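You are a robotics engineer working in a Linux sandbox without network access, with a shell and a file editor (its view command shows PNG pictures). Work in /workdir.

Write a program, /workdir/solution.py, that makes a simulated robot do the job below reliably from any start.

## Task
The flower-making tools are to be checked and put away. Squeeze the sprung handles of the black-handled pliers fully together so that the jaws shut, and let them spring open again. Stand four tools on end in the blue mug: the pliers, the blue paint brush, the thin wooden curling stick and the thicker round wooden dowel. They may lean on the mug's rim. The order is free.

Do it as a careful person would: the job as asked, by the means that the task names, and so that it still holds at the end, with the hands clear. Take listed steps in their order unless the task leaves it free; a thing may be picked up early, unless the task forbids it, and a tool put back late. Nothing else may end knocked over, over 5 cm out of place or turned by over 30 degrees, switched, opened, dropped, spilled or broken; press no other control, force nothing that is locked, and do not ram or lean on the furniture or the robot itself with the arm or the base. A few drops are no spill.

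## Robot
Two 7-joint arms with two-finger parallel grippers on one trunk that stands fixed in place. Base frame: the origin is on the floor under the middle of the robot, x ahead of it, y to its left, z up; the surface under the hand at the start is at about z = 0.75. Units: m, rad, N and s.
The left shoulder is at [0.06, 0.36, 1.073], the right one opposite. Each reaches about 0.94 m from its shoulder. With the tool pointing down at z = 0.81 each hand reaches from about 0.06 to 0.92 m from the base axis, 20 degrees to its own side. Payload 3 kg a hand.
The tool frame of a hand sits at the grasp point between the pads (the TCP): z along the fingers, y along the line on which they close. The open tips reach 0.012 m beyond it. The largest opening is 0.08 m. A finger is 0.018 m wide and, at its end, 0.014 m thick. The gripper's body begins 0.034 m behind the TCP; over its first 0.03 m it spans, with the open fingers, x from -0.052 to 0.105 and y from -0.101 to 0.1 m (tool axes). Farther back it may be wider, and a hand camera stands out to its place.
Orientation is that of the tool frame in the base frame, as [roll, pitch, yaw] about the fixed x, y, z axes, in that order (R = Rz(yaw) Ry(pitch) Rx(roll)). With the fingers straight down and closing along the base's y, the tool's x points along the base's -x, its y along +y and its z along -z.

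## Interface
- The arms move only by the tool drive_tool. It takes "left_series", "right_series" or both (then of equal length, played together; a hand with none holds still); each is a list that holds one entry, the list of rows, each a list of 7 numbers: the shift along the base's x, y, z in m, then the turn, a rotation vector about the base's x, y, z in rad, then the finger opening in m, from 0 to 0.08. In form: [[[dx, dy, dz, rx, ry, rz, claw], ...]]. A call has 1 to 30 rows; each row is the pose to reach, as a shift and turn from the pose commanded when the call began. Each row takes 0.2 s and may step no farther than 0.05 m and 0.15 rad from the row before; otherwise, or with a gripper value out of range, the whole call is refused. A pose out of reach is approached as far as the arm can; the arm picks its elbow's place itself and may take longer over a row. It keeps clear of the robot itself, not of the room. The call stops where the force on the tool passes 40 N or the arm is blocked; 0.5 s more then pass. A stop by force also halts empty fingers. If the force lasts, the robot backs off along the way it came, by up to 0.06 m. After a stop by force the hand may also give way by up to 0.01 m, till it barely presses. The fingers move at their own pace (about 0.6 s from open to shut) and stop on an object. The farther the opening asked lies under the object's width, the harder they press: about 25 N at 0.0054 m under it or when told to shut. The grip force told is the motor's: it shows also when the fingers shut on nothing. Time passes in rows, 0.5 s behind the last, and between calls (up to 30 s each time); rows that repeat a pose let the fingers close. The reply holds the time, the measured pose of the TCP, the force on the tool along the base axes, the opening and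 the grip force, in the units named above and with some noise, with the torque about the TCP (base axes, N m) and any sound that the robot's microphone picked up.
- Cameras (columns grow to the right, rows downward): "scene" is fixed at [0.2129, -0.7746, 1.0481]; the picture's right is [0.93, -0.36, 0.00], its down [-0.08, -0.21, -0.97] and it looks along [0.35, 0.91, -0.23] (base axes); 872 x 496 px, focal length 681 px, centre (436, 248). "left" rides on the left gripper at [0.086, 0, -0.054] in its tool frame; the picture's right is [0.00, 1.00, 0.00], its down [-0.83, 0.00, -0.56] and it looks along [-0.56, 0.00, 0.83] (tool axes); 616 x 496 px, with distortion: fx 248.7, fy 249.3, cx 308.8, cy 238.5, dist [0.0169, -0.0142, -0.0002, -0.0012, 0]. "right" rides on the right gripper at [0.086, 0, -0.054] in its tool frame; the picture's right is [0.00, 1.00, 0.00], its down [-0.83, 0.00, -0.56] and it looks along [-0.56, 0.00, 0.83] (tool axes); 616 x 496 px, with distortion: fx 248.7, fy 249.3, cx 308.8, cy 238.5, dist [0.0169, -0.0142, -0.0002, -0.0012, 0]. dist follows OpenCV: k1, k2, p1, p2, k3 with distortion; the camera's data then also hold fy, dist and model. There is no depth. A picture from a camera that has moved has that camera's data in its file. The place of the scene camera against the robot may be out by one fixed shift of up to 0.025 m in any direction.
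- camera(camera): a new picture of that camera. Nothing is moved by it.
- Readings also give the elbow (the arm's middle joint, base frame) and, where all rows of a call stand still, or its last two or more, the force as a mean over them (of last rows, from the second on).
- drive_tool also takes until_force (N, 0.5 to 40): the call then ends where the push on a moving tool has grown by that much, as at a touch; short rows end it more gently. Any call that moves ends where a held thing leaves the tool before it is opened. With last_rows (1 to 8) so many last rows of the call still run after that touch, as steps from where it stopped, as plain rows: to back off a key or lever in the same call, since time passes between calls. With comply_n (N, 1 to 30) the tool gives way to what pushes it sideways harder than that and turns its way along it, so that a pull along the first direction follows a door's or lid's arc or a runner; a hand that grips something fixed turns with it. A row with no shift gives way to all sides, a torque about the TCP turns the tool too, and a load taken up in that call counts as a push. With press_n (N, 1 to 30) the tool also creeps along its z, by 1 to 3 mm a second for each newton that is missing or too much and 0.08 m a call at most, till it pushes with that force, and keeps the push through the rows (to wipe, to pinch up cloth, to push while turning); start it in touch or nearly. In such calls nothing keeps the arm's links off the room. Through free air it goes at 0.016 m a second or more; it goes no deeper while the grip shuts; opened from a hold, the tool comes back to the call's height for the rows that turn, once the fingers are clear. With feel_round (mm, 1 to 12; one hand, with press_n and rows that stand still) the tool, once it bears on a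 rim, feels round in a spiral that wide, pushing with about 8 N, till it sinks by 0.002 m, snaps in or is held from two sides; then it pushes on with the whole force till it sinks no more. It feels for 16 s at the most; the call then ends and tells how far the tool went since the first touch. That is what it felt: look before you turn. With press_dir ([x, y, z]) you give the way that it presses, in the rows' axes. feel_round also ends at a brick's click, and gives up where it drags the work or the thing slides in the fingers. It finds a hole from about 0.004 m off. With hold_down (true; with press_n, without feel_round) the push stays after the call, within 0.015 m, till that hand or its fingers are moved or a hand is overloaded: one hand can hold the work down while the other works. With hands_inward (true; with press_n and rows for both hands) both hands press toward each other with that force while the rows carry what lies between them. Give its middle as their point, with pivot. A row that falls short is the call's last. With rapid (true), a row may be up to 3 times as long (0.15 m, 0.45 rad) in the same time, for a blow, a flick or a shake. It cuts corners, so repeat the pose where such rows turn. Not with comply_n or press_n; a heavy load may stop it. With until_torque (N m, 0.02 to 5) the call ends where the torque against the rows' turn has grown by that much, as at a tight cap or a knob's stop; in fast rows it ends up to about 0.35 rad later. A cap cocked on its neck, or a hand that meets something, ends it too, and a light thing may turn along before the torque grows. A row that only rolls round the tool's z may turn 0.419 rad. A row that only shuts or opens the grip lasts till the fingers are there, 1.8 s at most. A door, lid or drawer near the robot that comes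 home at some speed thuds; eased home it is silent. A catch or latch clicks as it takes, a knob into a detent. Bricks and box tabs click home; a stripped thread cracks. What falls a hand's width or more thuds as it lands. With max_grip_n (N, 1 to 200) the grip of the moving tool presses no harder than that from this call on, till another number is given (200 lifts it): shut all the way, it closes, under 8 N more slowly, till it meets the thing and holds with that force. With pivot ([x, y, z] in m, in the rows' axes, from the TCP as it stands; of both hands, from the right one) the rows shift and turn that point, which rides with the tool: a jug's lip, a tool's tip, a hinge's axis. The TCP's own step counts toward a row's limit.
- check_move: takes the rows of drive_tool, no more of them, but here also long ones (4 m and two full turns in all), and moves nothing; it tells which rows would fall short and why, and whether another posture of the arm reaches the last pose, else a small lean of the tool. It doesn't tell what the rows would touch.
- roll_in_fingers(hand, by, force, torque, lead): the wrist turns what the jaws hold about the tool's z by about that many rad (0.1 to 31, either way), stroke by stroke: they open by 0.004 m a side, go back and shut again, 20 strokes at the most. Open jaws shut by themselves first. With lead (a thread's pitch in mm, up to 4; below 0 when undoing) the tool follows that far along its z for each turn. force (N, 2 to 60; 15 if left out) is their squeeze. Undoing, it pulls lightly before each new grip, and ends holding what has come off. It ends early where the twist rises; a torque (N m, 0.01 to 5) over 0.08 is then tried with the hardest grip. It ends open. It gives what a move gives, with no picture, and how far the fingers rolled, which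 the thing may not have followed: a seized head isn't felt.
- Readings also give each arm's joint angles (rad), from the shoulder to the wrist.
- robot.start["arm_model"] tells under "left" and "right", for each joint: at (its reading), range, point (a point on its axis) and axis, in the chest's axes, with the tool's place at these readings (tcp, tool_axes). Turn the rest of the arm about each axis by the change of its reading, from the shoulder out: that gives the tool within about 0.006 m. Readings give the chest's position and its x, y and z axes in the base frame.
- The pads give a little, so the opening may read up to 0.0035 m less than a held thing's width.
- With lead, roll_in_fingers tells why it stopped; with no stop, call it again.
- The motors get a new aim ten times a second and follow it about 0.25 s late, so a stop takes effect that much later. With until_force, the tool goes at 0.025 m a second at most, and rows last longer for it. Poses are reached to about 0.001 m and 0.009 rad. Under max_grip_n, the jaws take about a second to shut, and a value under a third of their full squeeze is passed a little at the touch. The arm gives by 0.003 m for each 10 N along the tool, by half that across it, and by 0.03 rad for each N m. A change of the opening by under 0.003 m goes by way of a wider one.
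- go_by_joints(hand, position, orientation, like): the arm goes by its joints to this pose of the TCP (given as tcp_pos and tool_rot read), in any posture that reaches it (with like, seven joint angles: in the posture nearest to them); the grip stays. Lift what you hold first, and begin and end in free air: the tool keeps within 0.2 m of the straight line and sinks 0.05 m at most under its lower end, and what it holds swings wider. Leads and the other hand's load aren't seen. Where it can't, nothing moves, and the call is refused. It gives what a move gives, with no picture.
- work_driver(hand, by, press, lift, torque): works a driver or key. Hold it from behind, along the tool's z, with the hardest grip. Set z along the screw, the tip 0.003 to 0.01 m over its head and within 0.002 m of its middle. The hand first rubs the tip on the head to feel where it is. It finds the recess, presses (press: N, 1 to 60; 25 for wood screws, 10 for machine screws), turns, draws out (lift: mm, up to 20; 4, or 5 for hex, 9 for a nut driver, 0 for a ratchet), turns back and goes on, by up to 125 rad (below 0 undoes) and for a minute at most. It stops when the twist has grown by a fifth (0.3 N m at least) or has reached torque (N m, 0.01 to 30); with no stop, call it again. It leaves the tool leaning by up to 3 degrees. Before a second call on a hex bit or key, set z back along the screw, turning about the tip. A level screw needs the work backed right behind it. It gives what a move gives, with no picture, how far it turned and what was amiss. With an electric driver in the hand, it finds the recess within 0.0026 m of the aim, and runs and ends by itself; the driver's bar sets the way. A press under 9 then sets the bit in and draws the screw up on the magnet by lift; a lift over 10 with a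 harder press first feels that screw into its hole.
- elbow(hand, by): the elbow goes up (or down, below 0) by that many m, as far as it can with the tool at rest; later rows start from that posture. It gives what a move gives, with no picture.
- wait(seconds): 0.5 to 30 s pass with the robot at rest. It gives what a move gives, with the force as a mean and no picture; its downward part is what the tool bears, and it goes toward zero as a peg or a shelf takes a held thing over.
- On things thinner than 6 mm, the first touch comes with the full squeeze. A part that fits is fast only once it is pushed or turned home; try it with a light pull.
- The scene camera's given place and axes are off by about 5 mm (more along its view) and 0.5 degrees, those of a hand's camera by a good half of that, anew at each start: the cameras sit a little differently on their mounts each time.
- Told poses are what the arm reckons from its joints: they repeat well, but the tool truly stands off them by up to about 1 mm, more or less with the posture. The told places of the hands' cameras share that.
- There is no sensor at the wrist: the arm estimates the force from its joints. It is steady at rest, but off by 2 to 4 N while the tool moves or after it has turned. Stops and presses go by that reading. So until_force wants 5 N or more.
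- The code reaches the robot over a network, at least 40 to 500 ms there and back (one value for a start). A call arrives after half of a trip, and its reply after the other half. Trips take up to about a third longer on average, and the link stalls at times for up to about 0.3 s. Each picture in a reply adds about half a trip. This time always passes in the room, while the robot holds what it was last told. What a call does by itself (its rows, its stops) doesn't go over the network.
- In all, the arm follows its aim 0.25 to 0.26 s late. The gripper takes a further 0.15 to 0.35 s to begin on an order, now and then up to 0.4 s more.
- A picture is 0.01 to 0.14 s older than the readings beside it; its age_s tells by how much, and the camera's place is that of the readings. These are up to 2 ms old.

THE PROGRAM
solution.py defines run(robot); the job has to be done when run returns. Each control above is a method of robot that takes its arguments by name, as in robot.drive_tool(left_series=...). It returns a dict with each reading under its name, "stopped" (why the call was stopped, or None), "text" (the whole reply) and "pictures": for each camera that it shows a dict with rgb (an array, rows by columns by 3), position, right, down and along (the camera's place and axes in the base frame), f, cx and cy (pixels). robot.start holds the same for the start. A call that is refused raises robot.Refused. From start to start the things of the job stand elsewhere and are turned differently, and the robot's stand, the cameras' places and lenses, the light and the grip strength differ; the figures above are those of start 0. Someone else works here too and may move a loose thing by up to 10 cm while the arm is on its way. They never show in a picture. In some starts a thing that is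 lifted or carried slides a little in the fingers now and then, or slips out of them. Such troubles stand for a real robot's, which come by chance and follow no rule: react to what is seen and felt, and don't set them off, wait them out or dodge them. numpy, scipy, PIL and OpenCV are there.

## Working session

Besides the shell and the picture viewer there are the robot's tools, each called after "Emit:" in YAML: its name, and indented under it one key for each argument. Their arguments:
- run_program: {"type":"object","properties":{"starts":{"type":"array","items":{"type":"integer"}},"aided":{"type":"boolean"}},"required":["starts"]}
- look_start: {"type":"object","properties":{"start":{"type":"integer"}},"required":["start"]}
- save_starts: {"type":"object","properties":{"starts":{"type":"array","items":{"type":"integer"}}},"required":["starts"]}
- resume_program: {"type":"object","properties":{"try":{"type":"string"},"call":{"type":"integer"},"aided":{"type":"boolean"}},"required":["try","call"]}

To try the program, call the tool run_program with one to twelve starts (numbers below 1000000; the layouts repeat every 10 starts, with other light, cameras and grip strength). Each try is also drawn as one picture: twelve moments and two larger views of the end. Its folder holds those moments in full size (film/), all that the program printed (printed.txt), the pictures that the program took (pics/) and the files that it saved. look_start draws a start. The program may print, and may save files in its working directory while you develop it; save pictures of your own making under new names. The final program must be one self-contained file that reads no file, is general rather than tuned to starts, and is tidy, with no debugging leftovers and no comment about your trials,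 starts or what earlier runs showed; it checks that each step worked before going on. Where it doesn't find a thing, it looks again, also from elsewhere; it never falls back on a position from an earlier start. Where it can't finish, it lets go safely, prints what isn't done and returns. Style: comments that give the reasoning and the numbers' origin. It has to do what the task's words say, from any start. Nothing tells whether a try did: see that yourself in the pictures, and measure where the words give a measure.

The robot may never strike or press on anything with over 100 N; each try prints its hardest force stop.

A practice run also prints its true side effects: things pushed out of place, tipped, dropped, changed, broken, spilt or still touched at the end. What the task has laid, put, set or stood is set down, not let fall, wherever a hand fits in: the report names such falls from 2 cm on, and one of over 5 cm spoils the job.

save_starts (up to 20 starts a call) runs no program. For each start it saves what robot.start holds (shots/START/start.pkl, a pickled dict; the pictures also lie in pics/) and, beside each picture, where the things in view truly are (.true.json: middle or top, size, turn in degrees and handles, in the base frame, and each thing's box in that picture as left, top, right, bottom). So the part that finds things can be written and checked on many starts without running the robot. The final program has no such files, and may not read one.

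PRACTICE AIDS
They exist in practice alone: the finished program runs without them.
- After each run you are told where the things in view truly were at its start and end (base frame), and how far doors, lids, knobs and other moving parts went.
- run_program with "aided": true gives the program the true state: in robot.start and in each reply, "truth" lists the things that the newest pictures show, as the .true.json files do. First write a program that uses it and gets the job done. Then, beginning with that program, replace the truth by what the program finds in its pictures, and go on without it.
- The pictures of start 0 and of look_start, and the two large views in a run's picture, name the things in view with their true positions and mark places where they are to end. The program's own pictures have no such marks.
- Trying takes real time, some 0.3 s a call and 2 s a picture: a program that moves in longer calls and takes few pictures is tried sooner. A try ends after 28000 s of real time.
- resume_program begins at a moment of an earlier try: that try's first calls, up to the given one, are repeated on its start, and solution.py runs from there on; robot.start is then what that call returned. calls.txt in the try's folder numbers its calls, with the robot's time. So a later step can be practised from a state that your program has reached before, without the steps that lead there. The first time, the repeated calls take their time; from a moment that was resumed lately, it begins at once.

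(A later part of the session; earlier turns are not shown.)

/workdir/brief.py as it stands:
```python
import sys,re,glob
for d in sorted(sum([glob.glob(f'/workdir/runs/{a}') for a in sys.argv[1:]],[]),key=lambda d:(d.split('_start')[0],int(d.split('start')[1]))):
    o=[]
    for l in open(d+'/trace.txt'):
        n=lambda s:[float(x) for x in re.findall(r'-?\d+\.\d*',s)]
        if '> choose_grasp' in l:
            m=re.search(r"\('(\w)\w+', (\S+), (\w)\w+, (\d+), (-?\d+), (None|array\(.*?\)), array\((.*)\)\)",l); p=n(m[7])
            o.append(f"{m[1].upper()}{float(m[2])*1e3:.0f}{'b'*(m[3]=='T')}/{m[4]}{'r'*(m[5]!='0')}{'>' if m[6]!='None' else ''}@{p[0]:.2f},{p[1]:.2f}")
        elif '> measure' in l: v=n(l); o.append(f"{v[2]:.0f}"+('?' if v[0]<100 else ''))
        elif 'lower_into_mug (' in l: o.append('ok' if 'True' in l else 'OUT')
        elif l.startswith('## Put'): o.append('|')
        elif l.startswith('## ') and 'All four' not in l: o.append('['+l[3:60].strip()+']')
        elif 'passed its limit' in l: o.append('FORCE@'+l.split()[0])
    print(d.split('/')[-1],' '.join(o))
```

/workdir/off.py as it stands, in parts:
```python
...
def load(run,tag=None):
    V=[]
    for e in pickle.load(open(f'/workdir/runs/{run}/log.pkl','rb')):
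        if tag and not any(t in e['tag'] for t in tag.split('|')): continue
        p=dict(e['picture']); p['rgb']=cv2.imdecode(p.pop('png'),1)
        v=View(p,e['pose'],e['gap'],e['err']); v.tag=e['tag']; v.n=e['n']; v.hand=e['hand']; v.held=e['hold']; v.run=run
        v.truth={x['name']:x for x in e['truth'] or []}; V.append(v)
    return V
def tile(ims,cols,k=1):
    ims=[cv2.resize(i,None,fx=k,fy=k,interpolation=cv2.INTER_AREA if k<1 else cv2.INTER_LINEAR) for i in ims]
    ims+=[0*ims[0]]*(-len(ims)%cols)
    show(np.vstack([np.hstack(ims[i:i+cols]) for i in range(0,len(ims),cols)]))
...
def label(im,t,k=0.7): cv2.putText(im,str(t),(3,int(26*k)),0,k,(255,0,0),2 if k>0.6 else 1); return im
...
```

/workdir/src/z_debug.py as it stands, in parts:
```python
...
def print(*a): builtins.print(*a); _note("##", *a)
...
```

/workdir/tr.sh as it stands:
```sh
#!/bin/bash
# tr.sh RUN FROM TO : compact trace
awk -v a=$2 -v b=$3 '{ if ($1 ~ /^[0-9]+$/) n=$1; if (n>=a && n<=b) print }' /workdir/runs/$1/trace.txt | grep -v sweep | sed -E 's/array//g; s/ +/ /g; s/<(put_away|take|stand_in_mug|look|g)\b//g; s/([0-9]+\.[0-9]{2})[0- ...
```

Emit:
run_program:
  starts: [0,1,2,3,4,8]
  aided: true

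```text
start 0: the program ran to its end; ended at 547 s after 390 calls; force stops 0; side effects: none; picture: runs/015_start0/film.png
truly, at the start (base frame, m): pliers handle middle [0.611, 0.247, 0.754], turned to -0.0 degrees (shut 0.0, open 14.0); black-handled pliers middle [0.59, 0.263, 0.755], turned 76.0 degrees; spare mug top [0.634, -0.104, 0.757], turned -100.0 degrees; blue paint brush middle [0.458, 0.16, 0.754], turned -109.0 degrees; wooden curling stick middle [0.477, 0.458, 0.754], turned 111.0 degrees; long wooden dowel middle [0.587, -0.306, 0.755], turned -1.0 degrees; blue mug middle [0.631, -0.122, 0.797], turned -100.0 degrees; glue nozzle cap middle [0.825, -0.267, 0.862], turned -105.0 degrees; number 3 glue bottle middle [0.825, -0.267, 0.796], turned -105.0 degrees; black wax crayon middle [0.749, -0.076, 0.757], turned 13.0 degrees; pale pink crepe paper scrap middle [0.795, -0.155, 0.751], its own corners [[0.823, -0.148, 0.75], [0.788, -0.131, 0.75], [0.762, -0.164, 0.75], [0.807, -0.179, 0.75]], 100% lying open; lilac crepe paper swatch middle [0.804, -0.2, 0.75], its own corners [[0.837, -0.181, 0.75], [0.776, -0.181, 0.75], [0.773, -0.214, 0.75], [0.829, -0.223, 0.75]], 100% lying open; purple pastel pan middle [0.83, -0.088, 0.756], turned 180.0 degrees; pale pink crepe paper scrap middle [0.781, 0.004, 0.752], its own corners [[0.801, 0.027, 0.752], [0.779, 0.048, 0.754], [0.755, -0.026, 0.75], [0.793, -0.033, 0.751]], 100% lying open; cream pastel stick middle [0.914, -0.225, 0.778], turned 178.0 degrees; bright blue pastel stick middle [0.917, -0.192, 0.778], turned 179.0 degrees
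truly, at the end (base frame, m): pliers handle middle [0.649, -0.119, 0.828], turned to -0.0 degrees (shut 0.0, open 14.0); black-handled pliers middle [0.626, -0.112, 0.816], turned 67.0 degrees; spare mug top [0.634, -0.104, 0.757], turned -99.0 degrees; blue paint brush middle [0.662, -0.116, 0.829], turned -106.0 degrees; wooden curling stick middle [0.614, -0.107, 0.835], turned 74.0 degrees; long wooden dowel middle [0.613, -0.094, 0.832], turned -169.0 degrees; crimper crank middle [0.559, -0.765, 0.893], turned to 0.0 degrees (shut 0.0, open 360.0); blue bottle vase middle [0.73, -0.5, 0.823], turned 180.0 degrees; kraft card strip middle [0.69, -0.73, 0.75], turned -174.0 degrees; cream colour test card middle [0.75, 0.62, 0.75], turned -176.0 degrees
truly, parts that move: pliers handle turns from 0 (shut) to 14 (open) degrees: -0 at the start, -0 to 14 on the way, -0 at the end; crimper crank turns from 0 (shut) to 360 (open) degrees: 0 at the start, 0 to 0 on the way, 0 at the end; crimper rear roller turns from 0 (shut) to 360 (open) degrees: 0 at the start, 0 to 0 on the way, 0 at the end; die press lever turns from 0 (shut) to 52 (open) degrees: -0 at the start, -0 to -0 on the way, -0 at the end
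Putting away the pliers.
Putting away the paint brush.
Trouble: it slipped out of the fingers.
Putting away the wooden stick or dowel.
Trouble: it slipped out of the fingers.
Putting away the wooden stick or dowel.
Trouble: it slipped out of the fingers.
Putting away the wooden stick or dowel.
Putting away the wooden stick or dowel.
All four tools stand in the mug.

start 1: the program ran to its end; ended at 705 s after 421 calls; force stops 0; side effects: none; picture: runs/015_start1/film.png
truly, at the start (base frame, m): pliers handle middle [0.639, -0.131, 0.754], turned to -0.0 degrees (shut 0.0, open 14.0); black-handled pliers middle [0.619, -0.114, 0.755], turned 73.0 degrees; spare mug top [0.442, -0.127, 0.757], turned -36.0 degrees; blue paint brush middle [0.581, 0.213, 0.754], turned -17.0 degrees; wooden curling stick middle [0.441, 0.347, 0.754], turned 69.0 degrees; long wooden dowel middle [0.598, -0.527, 0.755], turned 27.0 degrees; masking tape middle [0.75, 0.18, 0.762], turned 180.0 degrees; blue mug middle [0.457, -0.138, 0.797], turned -36.0 degrees; plywood table sign middle [0.863, 0.068, 0.835], turned 83.0 degrees; glue nozzle cap middle [0.825, -0.267, 0.862], turned -105.0 degrees; pale pink crepe paper scrap middle [0.815, 0.088, 0.753], its own corners [[0.838, 0.096, 0.75], [0.807, 0.121, 0.753], [0.793, 0.079, 0.762], [0.822, 0.056, 0.75]], 100% lying open; glue nozzle cap middle [0.93, 0.222, 0.862], turned 172.0 degrees; black crepe paper piece middle [0.845, 0.156, 0.751], its own corners [[0.872, 0.168, 0.755], [0.832, 0.179, 0.751], [0.819, 0.147, 0.755], [0.856, 0.132, 0.751]], 100% lying open; pale pink crepe paper scrap middle [0.781, 0.004, 0.752], its own corners [[0.801, 0.027, 0.752], [0.779, 0.048, 0.754], [0.755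, -0.026, 0.75], [0.793, -0.033, 0.751]], 100% lying open; number 3 glue bottle middle [0.825, -0.267, 0.796], turned -105.0 degrees; grey backing card middle [0.74, 0.35, 0.75], turned 174.0 degrees
truly, at the end (base frame, m): pliers handle middle [0.434, -0.119, 0.822], turned to 0.4 degrees (shut 0.0, open 14.0); black-handled pliers middle [0.456, -0.132, 0.814], turned -101.0 degrees; spare mug top [0.442, -0.127, 0.757], turned -36.0 degrees; blue paint brush middle [0.448, -0.149, 0.822], turned -134.0 degrees; wooden curling stick middle [0.451, -0.107, 0.83], turned 67.0 degrees; long wooden dowel middle [0.418, -0.115, 0.835], turned 104.0 degrees; crimper crank middle [0.559, -0.765, 0.893], turned to 0.0 degrees (shut 0.0, open 360.0); blue bottle vase middle [0.73, -0.5, 0.823], turned 180.0 degrees; kraft card strip middle [0.69, -0.73, 0.75], turned -174.0 degrees; cream colour test card middle [0.75, 0.62, 0.75], turned -176.0 degrees
truly, parts that move: pliers handle turns from 0 (shut) to 14 (open) degrees: -0 at the start, -0 to 14 on the way, 0.4 at the end; crimper crank turns from 0 (shut) to 360 (open) degrees: 0 at the start, 0 to 0 on the way, 0 at the end; crimper rear roller turns from 0 (shut) to 360 (open) degrees: 0 at the start, 0 to 0 on the way, 0 at the end
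Putting away the pliers.
Trouble: it slipped out of the fingers.
Putting away the pliers.
Trouble: the fingers closed to 0.000 m.
Putting away the pliers.
Putting away the paint brush.
Putting away the wooden stick or dowel.
Trouble: it slipped out of the fingers.
Putting away the wooden stick or dowel.
Trouble: it slipped out of the fingers.
Putting away the wooden stick or dowel.
Putting away the wooden stick or dowel.
All four tools stand in the mug.

start 2: the program ran to its end; ended at 612 s after 341 calls; force stops 0; side effects: none; picture: runs/015_start2/film.png
truly, at the start (base frame, m): pliers handle middle [0.517, 0.126, 0.754], turned to -0.0 degrees (shut 0.0, open 14.0); black-handled pliers middle [0.491, 0.129, 0.755], turned 106.0 degrees; spare mug top [0.688, -0.205, 0.757], turned -90.0 degrees; blue paint brush middle [0.521, 0.349, 0.754], turned -174.0 degrees; wooden curling stick middle [0.608, 0.14, 0.754], turned -51.0 degrees; long wooden dowel middle [0.52, -0.435, 0.755], turned 149.0 degrees; blue mug middle [0.688, -0.223, 0.797], turned -90.0 degrees; glue nozzle cap middle [0.825, -0.267, 0.862], turned -105.0 degrees; number 3 glue bottle middle [0.825, -0.267, 0.796], turned -105.0 degrees; blue bottle vase middle [0.73, -0.5, 0.823], turned 180.0 degrees; lilac crepe paper swatch middle [0.804, -0.2, 0.75], its own corners [[0.837, -0.181, 0.75], [0.776, -0.181, 0.75], [0.773, -0.214, 0.75], [0.829, -0.223, 0.75]], 100% lying open; pale pink crepe paper scrap middle [0.795, -0.155, 0.751], its own corners [[0.823, -0.148, 0.75], [0.788, -0.131, 0.75], [0.762, -0.164, 0.75], [0.807, -0.179, 0.75]], 100% lying open; black wax crayon middle [0.749, -0.076, 0.757], turned 13.0 degrees; white pastel stick middle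 [0.913, -0.308, 0.778], turned 179.0 degrees; masking tape middle [0.75, 0.18, 0.762], turned 180.0 degrees; dark violet pastel stick middle [0.916, -0.291, 0.778], turned -180.0 degrees
truly, at the end (base frame, m): pliers handle middle [0.703, -0.22, 0.829], turned to -0.0 degrees (shut 0.0, open 14.0); black-handled pliers middle [0.679, -0.218, 0.818], turned 82.0 degrees; spare mug top [0.688, -0.205, 0.757], turned -90.0 degrees; blue paint brush middle [0.686, -0.21, 0.822], turned -46.0 degrees; wooden curling stick middle [0.683, -0.185, 0.828], turned -45.0 degrees; long wooden dowel middle [0.716, -0.212, 0.839], turned 112.0 degrees; crimper crank middle [0.559, -0.765, 0.893], turned to 0.0 degrees (shut 0.0, open 360.0); blue bottle vase middle [0.73, -0.5, 0.823], turned 180.0 degrees; kraft card strip middle [0.69, -0.73, 0.75], turned -174.0 degrees; cream colour test card middle [0.75, 0.62, 0.75], turned -176.0 degrees
truly, parts that move: pliers handle turns from 0 (shut) to 14 (open) degrees: -0 at the start, -0 to 14 on the way, -0 at the end; crimper crank turns from 0 (shut) to 360 (open) degrees: 0 at the start, 0 to 0 on the way, 0 at the end; crimper rear roller turns from 0 (shut) to 360 (open) degrees: 0 at the start, 0 to 0 on the way, 0 at the end
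Putting away the pliers.
Putting away the paint brush.
Trouble: it slipped out of the fingers.
Putting away the paint brush.
Putting away the wooden stick or dowel.
Trouble: it slipped out of the fingers.
Putting away the wooden stick or dowel.
Trouble: it slipped out of the fingers.
Putting away the wooden stick or dowel.
Putting away the wooden stick or dowel.
All four tools stand in the mug.

start 3: the program ran to its end; ended at 794 s after 515 calls; force stops 0; side effects: none; picture: runs/015_start3/film.png
truly, at the start (base frame, m): pliers handle middle [0.412, -0.09, 0.754], turned to -0.0 degrees (shut 0.0, open 14.0); black-handled pliers middle [0.388, -0.079, 0.755], turned 88.0 degrees; spare mug top [0.63, -0.344, 0.757], turned -47.0 degrees; blue paint brush middle [0.419, 0.132, 0.754], turned 51.0 degrees; wooden curling stick middle [0.467, 0.305, 0.754], turned -7.0 degrees; long wooden dowel middle [0.494, -0.417, 0.755], turned 43.0 degrees; blue mug middle [0.642, -0.357, 0.797], turned -47.0 degrees; masking tape middle [0.7, 0.13, 0.762], turned 180.0 degrees; pale pink crepe paper scrap middle [0.731, -0.046, 0.752], its own corners [[0.751, -0.023, 0.752], [0.729, -0.002, 0.754], [0.705, -0.076, 0.75], [0.743, -0.083, 0.751]], 100% lying open; glue nozzle cap middle [0.775, -0.317, 0.862], turned -105.0 degrees; pale pink crepe paper scrap middle [0.765, 0.038, 0.753], its own corners [[0.788, 0.046, 0.75], [0.757, 0.071, 0.753], [0.743, 0.029, 0.762], [0.772, 0.006, 0.75]], 100% lying open; black wax crayon middle [0.699, -0.126, 0.757], turned 13.0 degrees; plywood table sign middle [0.813, 0.018, 0.835], turned 83.0 degrees; grey backing card middle [0.69, 0.3, 0.75], turned 174.0 degrees; number 3 glue bottle middle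 [0.775, -0.317, 0.796], turned -105.0 degrees; black crepe paper piece middle [0.795, 0.106, 0.751], its own corners [[0.822, 0.118, 0.755], [0.782, 0.129, 0.751], [0.769, 0.098, 0.755], [0.806, 0.082, 0.751]], 100% lying open
truly, at the end (base frame, m): pliers handle middle [0.633, -0.445, 0.755], turned to -0.0 degrees (shut 0.0, open 14.0); black-handled pliers middle [0.644, -0.421, 0.755], turned 131.0 degrees; spare mug top [0.63, -0.344, 0.757], turned -46.0 degrees; blue paint brush middle [0.633, -0.322, 0.824], turned 86.0 degrees; wooden curling stick middle [0.64, -0.346, 0.836], turned 79.0 degrees; long wooden dowel middle [0.649, -0.342, 0.829], turned -169.0 degrees; crimper crank middle [0.509, -0.815, 0.893], turned to 0.0 degrees (shut 0.0, open 360.0); crimper rear roller middle [0.523, -0.845, 0.885], turned to 0.0 degrees (shut 0.0, open 360.0); blue bottle vase middle [0.68, -0.55, 0.823], turned 180.0 degrees; cream colour test card middle [0.7, 0.57, 0.75], turned -176.0 degrees; kraft card strip middle [0.64, -0.78, 0.75], turned -174.0 degrees; blue mug middle [0.642, -0.357, 0.797], turned -46.0 degrees; white card flower centre middle [0.74, 0.66, 0.75], turned 180.0 degrees
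truly, parts that move: pliers handle turns from 0 (shut) to 14 (open) degrees: -0 at the start, -0 to 14 on the way, -0 at the end; crimper crank turns from 0 (shut) to 360 (open) degrees: 0 at the start, 0 to 0 on the way, 0 at the end; crimper rear roller turns from 0 (shut) to 360 (open) degrees: 0 at the start, 0 to 0 on the way, 0 at the end; die press lever turns from 0 (shut) to 52 (open) degrees: -0 at the start, -0 to -0 on the way, -0 at the end
Putting away the pliers.
Trouble: it slipped out of the fingers.
Putting away the pliers.
Trouble: no hand can take it where it lies.
Putting away the pliers.
Trouble: no hand can take it where it lies.
Putting away the paint brush.
Trouble: it slipped out of the fingers.
Putting away the paint brush.
Putting away the wooden stick or dowel.
Trouble: it slipped out of the fingers.
Putting away the wooden stick or dowel.
Trouble: it slipped out of the fingers.
Putting away the wooden stick or dowel.
Putting away the pliers.
Trouble: no hand can take it where it lies.
Putting away the pliers.
Trouble: no hand can take it where it lies.
Putting away the pliers.
Trouble: no hand can take it where it lies.
Not done: standing the pliers in the mug

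start 4: the program ran to its end; ended at 930 s after 554 calls; force stops 4, the hardest at 40 N; side effects: blue brush was dropped, not set down; dowel was dropped, not set down; picture: runs/015_start4/film.png
truly, at the start (base frame, m): pliers handle middle [0.549, 0.025, 0.754], turned to -0.0 degrees (shut 0.0, open 14.0); black-handled pliers middle [0.564, 0.003, 0.755], turned -122.0 degrees; spare mug top [0.566, -0.128, 0.757], turned 4.0 degrees; blue paint brush middle [0.625, 0.276, 0.754], turned -128.0 degrees; wooden curling stick middle [0.626, 0.493, 0.754], turned 8.0 degrees; long wooden dowel middle [0.595, -0.36, 0.755], turned -144.0 degrees; blue mug middle [0.584, -0.127, 0.797], turned 4.0 degrees; glue nozzle cap middle [0.825, -0.266, 0.862], turned -105.0 degrees; masking tape middle [0.75, 0.18, 0.762], turned -180.0 degrees; black wax crayon middle [0.749, -0.075, 0.757], turned 13.0 degrees; number 3 glue bottle middle [0.825, -0.266, 0.796], turned -105.0 degrees; grey backing card middle [0.74, 0.35, 0.75], turned 174.0 degrees; pale pink crepe paper scrap middle [0.795, -0.155, 0.751], its own corners [[0.823, -0.148, 0.75], [0.788, -0.13, 0.75], [0.762, -0.163, 0.75], [0.807, -0.179, 0.75]], 100% lying open; lilac crepe paper swatch middle [0.804, -0.199, 0.75], its own corners [[0.838, -0.181, 0.75], [0.776, -0.18, 0.75], [0.773, -0.214, 0.75], [0.829, -0.223, 0.75]], 100% lying open; purple pastel pan middle [0.83, -0.088, 0.756], turned -180.0 degrees; pale pink crepe paper scrap middle [0.781, 0.004, 0.752], its own corners [[0.801, 0.028, 0.752], [0.779, 0.048, 0.754], [0.755, -0.026, 0.75], [0.793, -0.032, 0.751]], 100% lying open
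truly, at the end (base frame, m): pliers handle middle [0.561, -0.165, 0.755], turned to -0.0 degrees (shut 0.0, open 14.0); black-handled pliers middle [0.575, -0.188, 0.755], turned 9.0 degrees; spare mug top [0.57, -0.121, 0.757], turned 3.0 degrees; blue paint brush middle [0.582, -0.104, 0.82], turned 109.0 degrees; wooden curling stick middle [0.582, -0.134, 0.826], turned -51.0 degrees; long wooden dowel middle [0.561, -0.101, 0.831], turned -95.0 degrees; crimper crank middle [0.559, -0.765, 0.893], turned to 0.0 degrees (shut 0.0, open 360.0); blue bottle vase middle [0.73, -0.5, 0.823], turned -180.0 degrees; kraft card strip middle [0.69, -0.73, 0.75], turned -174.0 degrees; cream colour test card middle [0.75, 0.62, 0.75], turned -176.0 degrees
truly, parts that move: pliers handle turns from 0 (shut) to 14 (open) degrees: -0 at the start, -0 to 14 on the way, -0 at the end; crimper crank turns from 0 (shut) to 360 (open) degrees: 0 at the start, 0 to 0 on the way, 0 at the end; crimper rear roller turns from 0 (shut) to 360 (open) degrees: 0 at the start, 0 to 0 on the way, 0 at the end
Putting away the pliers.
Putting away the paint brush.
Trouble: it slipped out of the fingers.
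Putting away the paint brush.
Putting away the wooden stick or dowel.
Trouble: it slipped out of the fingers.
Putting away the wooden stick or dowel.
Trouble: it slipped out of the fingers.
Putting away the wooden stick or dowel.
Putting away the wooden stick or dowel.
Putting away the pliers.
Trouble: stopped in row 7 (left hand): the force on the tool passed its limit at 40 N (the readings are from after the stop); the commanded pose is now the measured one.
Putting away the pliers.
Trouble: stopped in row 7 (left hand): the force on the tool passed its limit at 40 N (the readings are from after the stop); the commanded pose is now the measured one.
Putting away the pliers.
Trouble: stopped in row 7 (left hand): the force on the tool passed its limit at 40 N (the readings are from after the stop); the commanded pose is now the measured one.
Putting away the pliers.
Trouble: the left hand fell short of its aim.
Putting away the pliers.
Trouble: stopped in row 7 (left hand): the force on the tool passed its limit at 40 N (the readings are from after the stop); the commanded pose is now the measured one.
Not done: standing the pliers in the mug

start 8: the program ran to its end; ended at 639 s after 396 calls; force stops 0; side effects: none; picture: runs/015_start8/film.png
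truly, at the start (base frame, m): pliers handle middle [0.566, -0.185, 0.754], turned to -0.0 degrees (shut 0.0, open 14.0); black-handled pliers middle [0.539, -0.185, 0.755], turned 113.0 degrees; spare mug top [0.696, -0.036, 0.757], turned 27.0 degrees; blue paint brush middle [0.639, 0.131, 0.754], turned -95.0 degrees; wooden curling stick middle [0.539, 0.242, 0.754], turned 131.0 degrees; long wooden dowel middle [0.706, -0.303, 0.755], turned -163.0 degrees; glue nozzle cap middle [0.875, -0.316, 0.862], turned -105.0 degrees; blue mug middle [0.712, -0.028, 0.797], turned 27.0 degrees; masking tape middle [0.8, 0.13, 0.762], turned -180.0 degrees; number 3 glue bottle middle [0.875, -0.316, 0.796], turned -105.0 degrees; grey backing card middle [0.79, 0.3, 0.75], turned 174.0 degrees; black wax crayon middle [0.799, -0.125, 0.757], turned 13.0 degrees; lilac crepe paper swatch middle [0.854, -0.249, 0.75], its own corners [[0.888, -0.231, 0.75], [0.826, -0.23, 0.75], [0.823, -0.264, 0.75], [0.879, -0.273, 0.75]], 100% lying open; pale pink crepe paper scrap middle [0.845, -0.205, 0.751], its own corners [[0.873, -0.198, 0.75], [0.838, -0.18, 0.75], [0.812, -0.213, 0.75], [0.857, -0.229, 0.75]], 100% lying open; blue bottle vase middle [0.78, -0.55, 0.823], turned -180.0 degrees; purple pastel pan middle [0.88, -0.138, 0.756], turned -180.0 degrees
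truly, at the end (base frame, m): pliers handle middle [0.687, -0.017, 0.829], turned to -0.0 degrees (shut 0.0, open 14.0); black-handled pliers middle [0.709, -0.026, 0.818], turned -119.0 degrees; spare mug top [0.696, -0.036, 0.757], turned 27.0 degrees; blue paint brush middle [0.672, -0.018, 0.829], turned 90.0 degrees; wooden curling stick middle [0.712, -0.043, 0.827], turned 167.0 degrees; long wooden dowel middle [0.686, -0.024, 0.836], turned -103.0 degrees; crimper crank middle [0.609, -0.815, 0.893], turned to 0.0 degrees (shut 0.0, open 360.0); blue bottle vase middle [0.78, -0.55, 0.823], turned -180.0 degrees
truly, parts that move: pliers handle turns from 0 (shut) to 14 (open) degrees: -0 at the start, -0 to 14 on the way, -0 at the end; crimper crank turns from 0 (shut) to 360 (open) degrees: 0 at the start, 0 to 0 on the way, 0 at the end; crimper rear roller turns from 0 (shut) to 360 (open) degrees: 0 at the start, 0 to 0 on the way, 0 at the end; die press lever turns from 0 (shut) to 52 (open) degrees: -0 at the start, -0 to -0 on the way, -0 at the end
Putting away the pliers.
Putting away the paint brush.
Trouble: it slipped out of the fingers.
Putting away the paint brush.
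Putting away the wooden stick or dowel.
Trouble: it slipped out of the fingers.
Putting away the wooden stick or dowel.
Trouble: it slipped out of the fingers.
Putting away the wooden stick or dowel.
All four tools stand in the mug.
```

```bash
cd /workdir && sed -i "s/l\[3:60\].strip()/l[3:50].strip().replace('Trouble: ','').replace('it slipped out of the fingers.','slip')/" brief.py && python3 brief.py '015*'
```

```text
015_start0 | L-44/30@0.60,0.27 29 30 29 ok | L-38/40@0.46,0.16 39 39 [INJ 85 [ 0.66 -0.11  0.94]] [slip] | R-47/20@0.59,-0.31 [INJ 203 [ 0.61 -0.26  0.95]] [slip] | R-47/40@0.59,-0.28 [INJ 256 [ 0.56 -0.26  0.93]] [slip] | L-47/40@0.48,0.46 41 41 40 ok | R-47/40@0.53,-0.23 42 42 43 OUT 43 42 42 ok
015_start1 | R18b/0>@0.63,-0.11 R-44/30@0.63,-0.28 30 [INJ 75 [ 0.52 -0.16  0.98]] [slip] | R40b/40>@0.54,-0.17 [the fingers closed to 0.000 m.] | R-44/40@0.50,0.04 40 40 42 ok | L-38/20@0.58,0.21 20 20 20 ok | L-47/40@0.44,0.35 45 [INJ 222 [ 0.52 -0.09  1.03]] [slip] | R-47/40@0.54,-0.21 [INJ 271 [ 0.55 -0.25  0.95]] [slip] | R0/0>@0.60,-0.52 R-47/40@0.59,-0.40 41 40 OUT 40 40 41 ok | R-47/40@0.54,-0.20 43 45 44 ok
015_start2 | L-44/30@0.50,0.13 29 28 29 ok | L-38/20@0.52,0.35 [INJ 91 [0.56 0.04 0.93]] [slip] | L-38/40@0.58,0.04 39 40 39 ok | R-47/30@0.61,0.14 [INJ 169 [ 0.6  -0.26  0.97]] [slip] | R-25/40@0.63,-0.31 [INJ 220 [ 0.58 -0.2   0.98]] [slip] | R-47/40@0.59,-0.23 41 41 41 ok | R-47/20@0.52,-0.43 20 18 19 ok
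015_start3 | L-44/30@0.40,-0.08 [INJ 52 [ 0.51 -0.33  0.98]] [slip] | [no hand can take it where it lies.] | [no hand can take it where it lies.] | R-38/30@0.42,0.13 31 [INJ 160 [ 0.55 -0.41  0.98]] [slip] | R-38/40@0.57,-0.31 41 41 41 ok | R-47/40@0.47,0.30 [INJ 233 [0.44 0.18 0.92]] [slip] | R-47/40@0.49,-0.42 42 [INJ 289 [ 0.63 -0.37  0.98]] [slip] | R-47/30@0.49,0.13 31 31 30 ok | [no hand can take it where it lies.] | [no hand can take it where it lies.] | [no hand can take it where it lies.] [Not done: standing the pliers in the mug]
015_start4 | L-44/30@0.55,0.01 29 30 30 ok | L-38/40@0.63,0.28 40 [INJ 83 [ 0.65 -0.08  1.  ]] [slip] | R-38/40@0.65,-0.22 42 41 41 ok | R-47/30@0.59,-0.36 29 [INJ 164 [ 0.65 -0.11  1.05]] [slip] | R-47/20@0.63,-0.01 [INJ 213 [ 0.64 -0.01  0.95]] [slip] | R-47/40@0.64,-0.08 40 41 40 ok | L-47/30@0.62,0.49 31 31 31 OUT 32 31 34 ok | L-44/40@0.57,-0.18 FORCE@354 [stopped in row 7 (left hand): the forc] | L-44/40@0.58,-0.18 FORCE@395 [stopped in row 7 (left hand): the forc] | L-44/40@0.58,-0.18 FORCE@436 [stopped in row 7 (left hand): the forc] | L-44/40@0.58,-0.18 [the left hand fell short of its aim.] | L-44/40@0.58,-0.18 FORCE@518 [stopped in row 7 (left hand): the forc] [Not done: standing the pliers in the mug]
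015_start8 | R-44/30@0.55,-0.18 29 29 29 ok | L0/0>@0.64,0.13 L-38/40@0.63,0.32 42 [INJ 102 [ 0.6  -0.01  1.  ]] [slip] | R-38/40@0.63,-0.12 40 40 39 ok | L-47/30@0.54,0.24 32 31 33 [INJ 188 [ 0.68 -0.05  0.89]] [slip] | R-47/30@0.70,-0.31 [INJ 298 [ 0.61 -0.13  0.98]] [slip] | R-62/40@0.61,-0.07 40 40 39 ok
```

```bash
cd /workdir && cat > /tmp/a.py <<'E'
from off import *
E=pickle.load(open('runs/015_start4/log.pkl','rb')); last=None
for e in E:
    T={x['name']:x for x in e['truth']}
    if 'black-handled pliers' in T:
        c=np.array(T['black-handled pliers']['centre'])
        if last is None or np.linalg.norm(c-last)>0.006: print(e['n'],e['tag'],c,pn if last is not None else '')
        last=c; pn=e['n']
def pic(run,n):
    e=[e for e in pickle.load(open(f'runs/{run}/log.pkl','rb')) if e['n']>=n and 'sweep' not in e['tag']][0]
    return label(cv2.imdecode(e['picture']['png'],1),f"{run} {e['n']} {e['tag'][13:]}",0.6)
tile([pic('015_start4',n) for n in (270,282,293,305,320,350)]+[pic('015_start1',n) for n in (100,115)],4,0.62)
E
python3 /tmp/a.py; ./tr.sh 015_start4 345 356 250;  ./tr.sh 015_start1 110 124 200
```

```text
4 picture<sweep<survey [0.564 0.003 0.755] 
54 picture<look<approach_mug<stand_in_mug [ 0.67  -0.036  0.947] 45
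57 picture<look<lower_into_mug<g [ 0.552 -0.148  0.92 ] 54
60 picture<look<lower_into_mug<g [ 0.553 -0.142  0.886] 57
66 picture<look<new_in_mug<put_away [ 0.555 -0.137  0.817] 60
313 picture<look<new_in_mug<put_away [ 0.575 -0.188  0.755] 307
345 go_to_rest<rest<survey right t=578.8 [0.4508, -0.5992, 1.0798] [ 0. -0. -0.] F [-1.3, 2.7, 1.1] gap 0.0797 0.1 q [ 0.1 -0.3 -0.6 2.3 -0.2 1.1 -0.4] 
346 go<travel<new_in_mug right t=588.0 [0.6413, -0.1271, 0.9941] [-5. 12. 0.] F [-2.0, 2.8, 2.5] gap 0.0797 0.1 q [ 0.4 0.4 -0.1 1.7 0.1 1.3 0.4] 
347 picture<new_in_mug right
 > see ([], [[0, 0], [12, 285], [60, 320]])
348 go<go_to_rest<rest right t=589.8 [0.6415, -0.1272, 1.08] [-5. 12. 0.] F [-2.0, 2.6, 1.5] gap 0.0797 0.1 q [ 0.4 0.4 -0.1 1.5 0.1 1.4 0.4] 
349 go_to_rest<rest right t=592.8 [0.4509, -0.5995, 1.0797] [ 0. 0. -0.] F [-1.9, 2.6, 1.8] gap 0.0797 0.0 q [ 0.1 -0.3 -0.6 2.3 -0.2 1.1 -0.4] 
## Putting away the pliers.
350 can_go<choose_grasp<hover_over left every row is in reach
 > choose_grasp ('left', -0.044, False, 40, 0, None, ([ 0.5745, -0.1764, 0.1134]))
351 go<travel<hover_over left t=599.9 [0.5159, -0.0465, 0.997] [-144. 33. 0.] F [4.3, 0.1, -0.8] gap 0.0797 0.0 q [ 0.7 0.3 0.2 2. -0.7 1. -1.2] 
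352 go<travel<hover_over left t=601.8 [0.5293, -0.1813, 0.9658] [-173. 40. -0.] F [2.4, -2.1, 0.6] gap 0.0797 0.0 q [ 0.8 0.5 0.2 1.7 -1. 0.8 -1.4] 
353 picture<hover_over left
 > find_lying [(([ 0.5754, -0.1766, 0.1309]), 0.60)]
 > find_mug None
354 go<travel<hover_over left t=604.7 [0.5312, -0.1828, 0.8544] [-173. 40. -1.] F [2.0, -0.1, 3.6] gap 0.08 0.2 q [ 0.9 0.7 0.1 1.7 -1.2 0.7 -1.2] STOP 7 the force on the tool passed its limit at 40 N (the readings are from after the stop) 
## Trouble: STOP 7 the force on the tool passed its limit at 40 N (the readings are from after the stop).
355 go<go_to_rest<let_go left t=607.6 [0.5316, -0.1835, 1.0799] [-173. 40. -0.] F [2.7, -1.0, -1.5] gap 0.0797 0.1 q [ 0.8 0.4 0.2 1.6 -0.9 1. -1.6] 
356 go_to_rest<let_go left t=610.8 [0.4512, 0.5997, 1.0793] [ 0. 0. -0.] F [7.4, 3.8, -1.9] gap 0.0797 0.0 q [-0. -0.3 -0.5 2.3 -0.2 1.1 -0.4] 
110 go<travel<hover_over right t=172.9 [0.5454, -0.2056, 0.9651] [-79. 40. -0.] F [-2.3, 2.1, -0.1] gap 0.0798 0.1 q [ 0.3 0.1 -0.1 2.3 0.9 1. 0.9] 
111 picture<hover_over right
 > find_lying [(([ 0.5378, -0.1658, 4.8695]), 0.81)]
 > find_mug None
112 go<travel<hover_over right t=175.1 [0.544, -0.207, 0.8356] [-81. 40. 0.] F [-1.4, 0.8, 0.8] gap 0.0798 0.0 q [ 0.2 0.4 -0.1 2.3 1.1 0.9 0.7] 
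113 picture<hover_over right
 > find_lying [(([ 0.5371, -0.1649, 4.8651]), 0.84)]
114 go<touch_table right t=177.7 [0.5438, -0.2049, 0.7948] [-82. 40. -0.] F [-1.5, 1.2, -0.2] gap 0.0362 0.1 q [ 0.2 0.5 -0.1 2.2 1.1 0.8 0.6] 
115 go<touch_table right t=179.8 [0.5438, -0.2066, 0.7694] [-82. 40. -0.] F [-0.2, -0.9, 0.7] gap 0.0362 0.0 q [ 0.2 0.5 -0.1 2.2 1.2 0.8 0.5] 
116 go<touch_table right t=182.0 [0.5436, -0.2055, 0.7651] [-82. 40. 0.] F [-0.8, 1.2, 1.0] gap 0.0362 0.1 q [ 0.2 0.6 -0.1 2.2 1.2 0.8 0.5] STOP 7 touch; the commanded pose now lies on the row's line
117 go<touch_table right t=182.9 [0.5436, -0.2057, 0.7661] [-81. 40. 0.] F [-1.0, 1.0, 0.3] gap 0.0362 0.1 q [ 0.2 0.6 -0.1 2.2 1.2 0.8 0.5] 
118 fingers right t=184.4 [0.5435, -0.2056, 0.766] [-81. 40. 0.] F [1.1, 1.1, 0.2] gap 0.0 26.6 q [ 0.2 0.6 -0.1 2.2 1.2 0.8 0.5] thud 
## Trouble: the fingers closed to 0.000 m.
119 fingers<release<let_go right t=185.8 [0.5436, -0.2056, 0.7661] [-81. 40. 0.] F [1.8, 1.4, 0.4] gap 0.02 0.1 q [ 0.2 0.6 -0.1 2.2 1.2 0.8 0.5] 
120 go<go_to_rest<let_go right t=188.3 [0.5429, -0.206, 1.0797] [-81. 40. 0.] F [-0.4, 0.3, -1.2] gap 0.02 0.1 q [ 0.2 -0.1 -0.1 2.2 0.7 1.2 1.2] 
121 go_to_rest<let_go right t=191.4 [0.4498, -0.6004, 1.0796] [ 0. -0. 0.] F [-0.4, 4.2, 2.6] gap 0.02 0.1 q [ 0. -0.3 -0.5 2.3 -0.2 1.1 -0.4] 
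```

View /tmp/m.png

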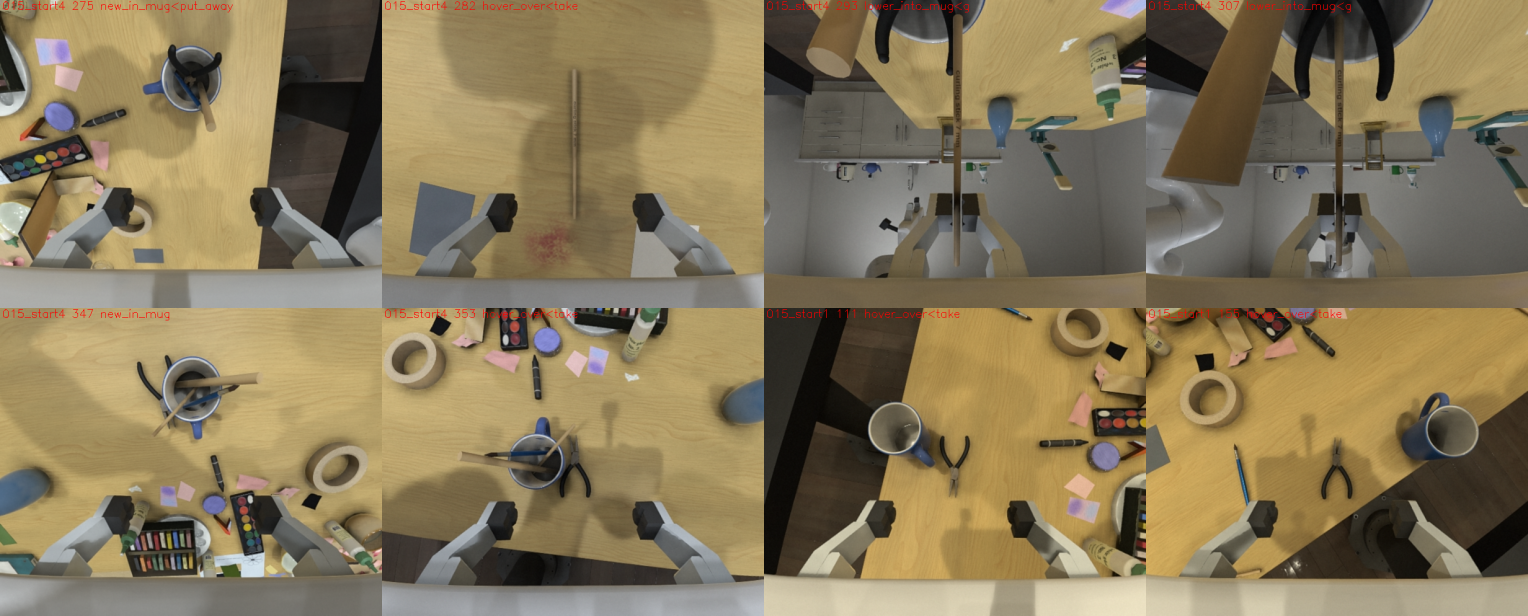

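```bash
cd /workdir && ./tr.sh 015_start4 292 313 215 | grep -v "can_go\|picture" | sed -E 's/ q \[[^]]*\]//'; python3 - <<'E'
import pickle
for e in pickle.load(open('/workdir/runs/015_start4/log.pkl','rb')):
    if e['n'] in (275,301,307,313,353): print(e['n'],[(x['name'][-8:],x['centre'],x.get('yaw'),x.get('tilt')) for x in e['truth'] if any(k in x['name'] for k in('handled','paint brush','curling','dowel'))])
E
```

```text
292 go<lower_into_mug left t=487.6 [0.5877, -0.1426, 0.9813] [-89. -49. -0.] F [-0.5, -2.7, 0.6] gap 0.0062 23.0 
 > measure (391.92, ([-0.042 , 31.05 , 0.1146, 0.0009]))
294 go<lower_into_mug left t=489.7 [0.5877, -0.1433, 0.9817] [-89. -49. 0.] F [-0.7, -2.7, 0.5] gap 0.0062 22.3 
295 go<lower_into_mug left t=492.8 [0.5885, -0.1376, 0.9488] [-89. -49. -0.] F [-2.5, 1.0, 1.5] gap 0.0062 22.7 
 > measure (345.51, ([-0.0428, 31.45 , 0.2292, 0.001 ]))
297 go<lower_into_mug left t=497.9 [0.5874, -0.1294, 0.9106] [-89. -49. -0.] F [0.2, -0.8, -2.0] gap 0.0062 22.2 STOP 16 touch; the commanded pose now lies on the row's line, as far 
298 go<lower_into_mug left t=500.9 [0.5886, -0.1438, 1.0693] [-89. -49. 0.] F [1.1, 0.3, -0.5] gap 0.0062 22.9 
 > lower_into_mug (False, -89, (([-0.0035, -0.0235]), np.float64(0.00)), 'foot over floor', np.float64(0.1864))
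300 go<travel<approach_mug left t=505.8 [0.67, -0.0625, 0.985] [-104. -10. -0.] F [0.7, -1.7, -0.2] gap 0.0062 22.9 
 > measure (399.13, ([-0.0435, 31.75 , 0. , 0.0009]))
 > find_mug [ 0.5651 -0.1291 0. ]
303 go<lower_into_mug left t=511.0 [0.5533, -0.165, 0.9846] [-104. -48. -0.] F [0.6, 0.3, 0.4] gap 0.0062 22.9 
 > measure (373.96, ([-0.0428, 31.05 , 0. , 0.0009]))
305 go<lower_into_mug left t=513.1 [0.5538, -0.1638, 0.9819] [-104. -49. -0.] F [0.5, 0.0, -0.1] gap 0.0062 23.1 
306 go<lower_into_mug left t=516.0 [0.5548, -0.1594, 0.9497] [-104. -49. -0.] F [-0.4, -0.6, 1.4] gap 0.0062 23.0 
 > measure (346.90, ([-0.0473, 33.9 , 0. , 0.0013]))
308 go<lower_into_mug left t=522.0 [0.5579, -0.1469, 0.8925] [-104. -49. 0.] F [-2.9, 0.4, -2.7] gap 0.0062 22.3 
309 go<lower_into_mug left t=524.8 [0.5583, -0.1469, 0.8815] [-104. -49. -0.] F [1.2, 0.8, 1.6] gap 0.0062 22.8 STOP 10 touch; the commanded pose now lies on the row's line, as far 
 > lower_into_mug (True, -104, (([-0.0075, -0.0225]), np.float64(0.00)), 'foot over floor', np.float64(-0.0066))
310 fingers<release left t=530.5 [0.5579, -0.1466, 0.8816] [-104. -49. 0.] F [2.1, 0.2, 0.8] gap 0.017 0.0 
311 go left t=532.8 [0.565, -0.1132, 1.0015] [-104. -49. -0.] F [1.5, 0.5, 0.3] gap 0.017 0.0 
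312 go<travel<new_in_mug left t=536.0 [0.5153, -0.1816, 0.9937] [-134. 12. 0.] F [3.0, -1.1, 1.6] gap 0.0797 0.1 thud 
 > see (['wooden stick or dowel'], [[0, 5], [12, 311], [68, 363]])
275 [('d pliers', [0.555, -0.137, 0.817], 64.0, 73), ('nt brush', [0.569, -0.112, 0.819], 127.0, 80), ('ng stick', [0.626, 0.493, 0.754], 8.0, 0), ('en dowel', [0.55, -0.104, 0.841], -91.0, 77)]
301 [('d pliers', [0.555, -0.137, 0.817], 64.0, 73), ('nt brush', [0.569, -0.112, 0.819], 126.0, 80), ('ng stick', [0.676, -0.039, 0.949], -104.0, 40), ('en dowel', [0.55, -0.104, 0.84], -90.0, 75)]
307 [('d pliers', [0.555, -0.137, 0.817], 64.0, 73), ('nt brush', [0.569, -0.112, 0.819], 126.0, 80), ('ng stick', [0.554, -0.163, 0.907], -104.0, 79), ('en dowel', [0.55, -0.104, 0.84], -90.0, 75)]
313 [('d pliers', [0.575, -0.188, 0.755], 9.0, 180), ('nt brush', [0.582, -0.104, 0.82], 111.0, 90), ('ng stick', [0.582, -0.134, 0.826], -49.0, 87), ('en dowel', [0.56, -0.101, 0.831], -95.0, 58)]
353 [('d pliers', [0.575, -0.188, 0.755], 9.0, 180), ('nt brush', [0.582, -0.104, 0.82], 111.0, 90), ('ng stick', [0.582, -0.134, 0.826], -49.0, 87), ('en dowel', [0.56, -0.101, 0.831], -95.0, 58)]
```

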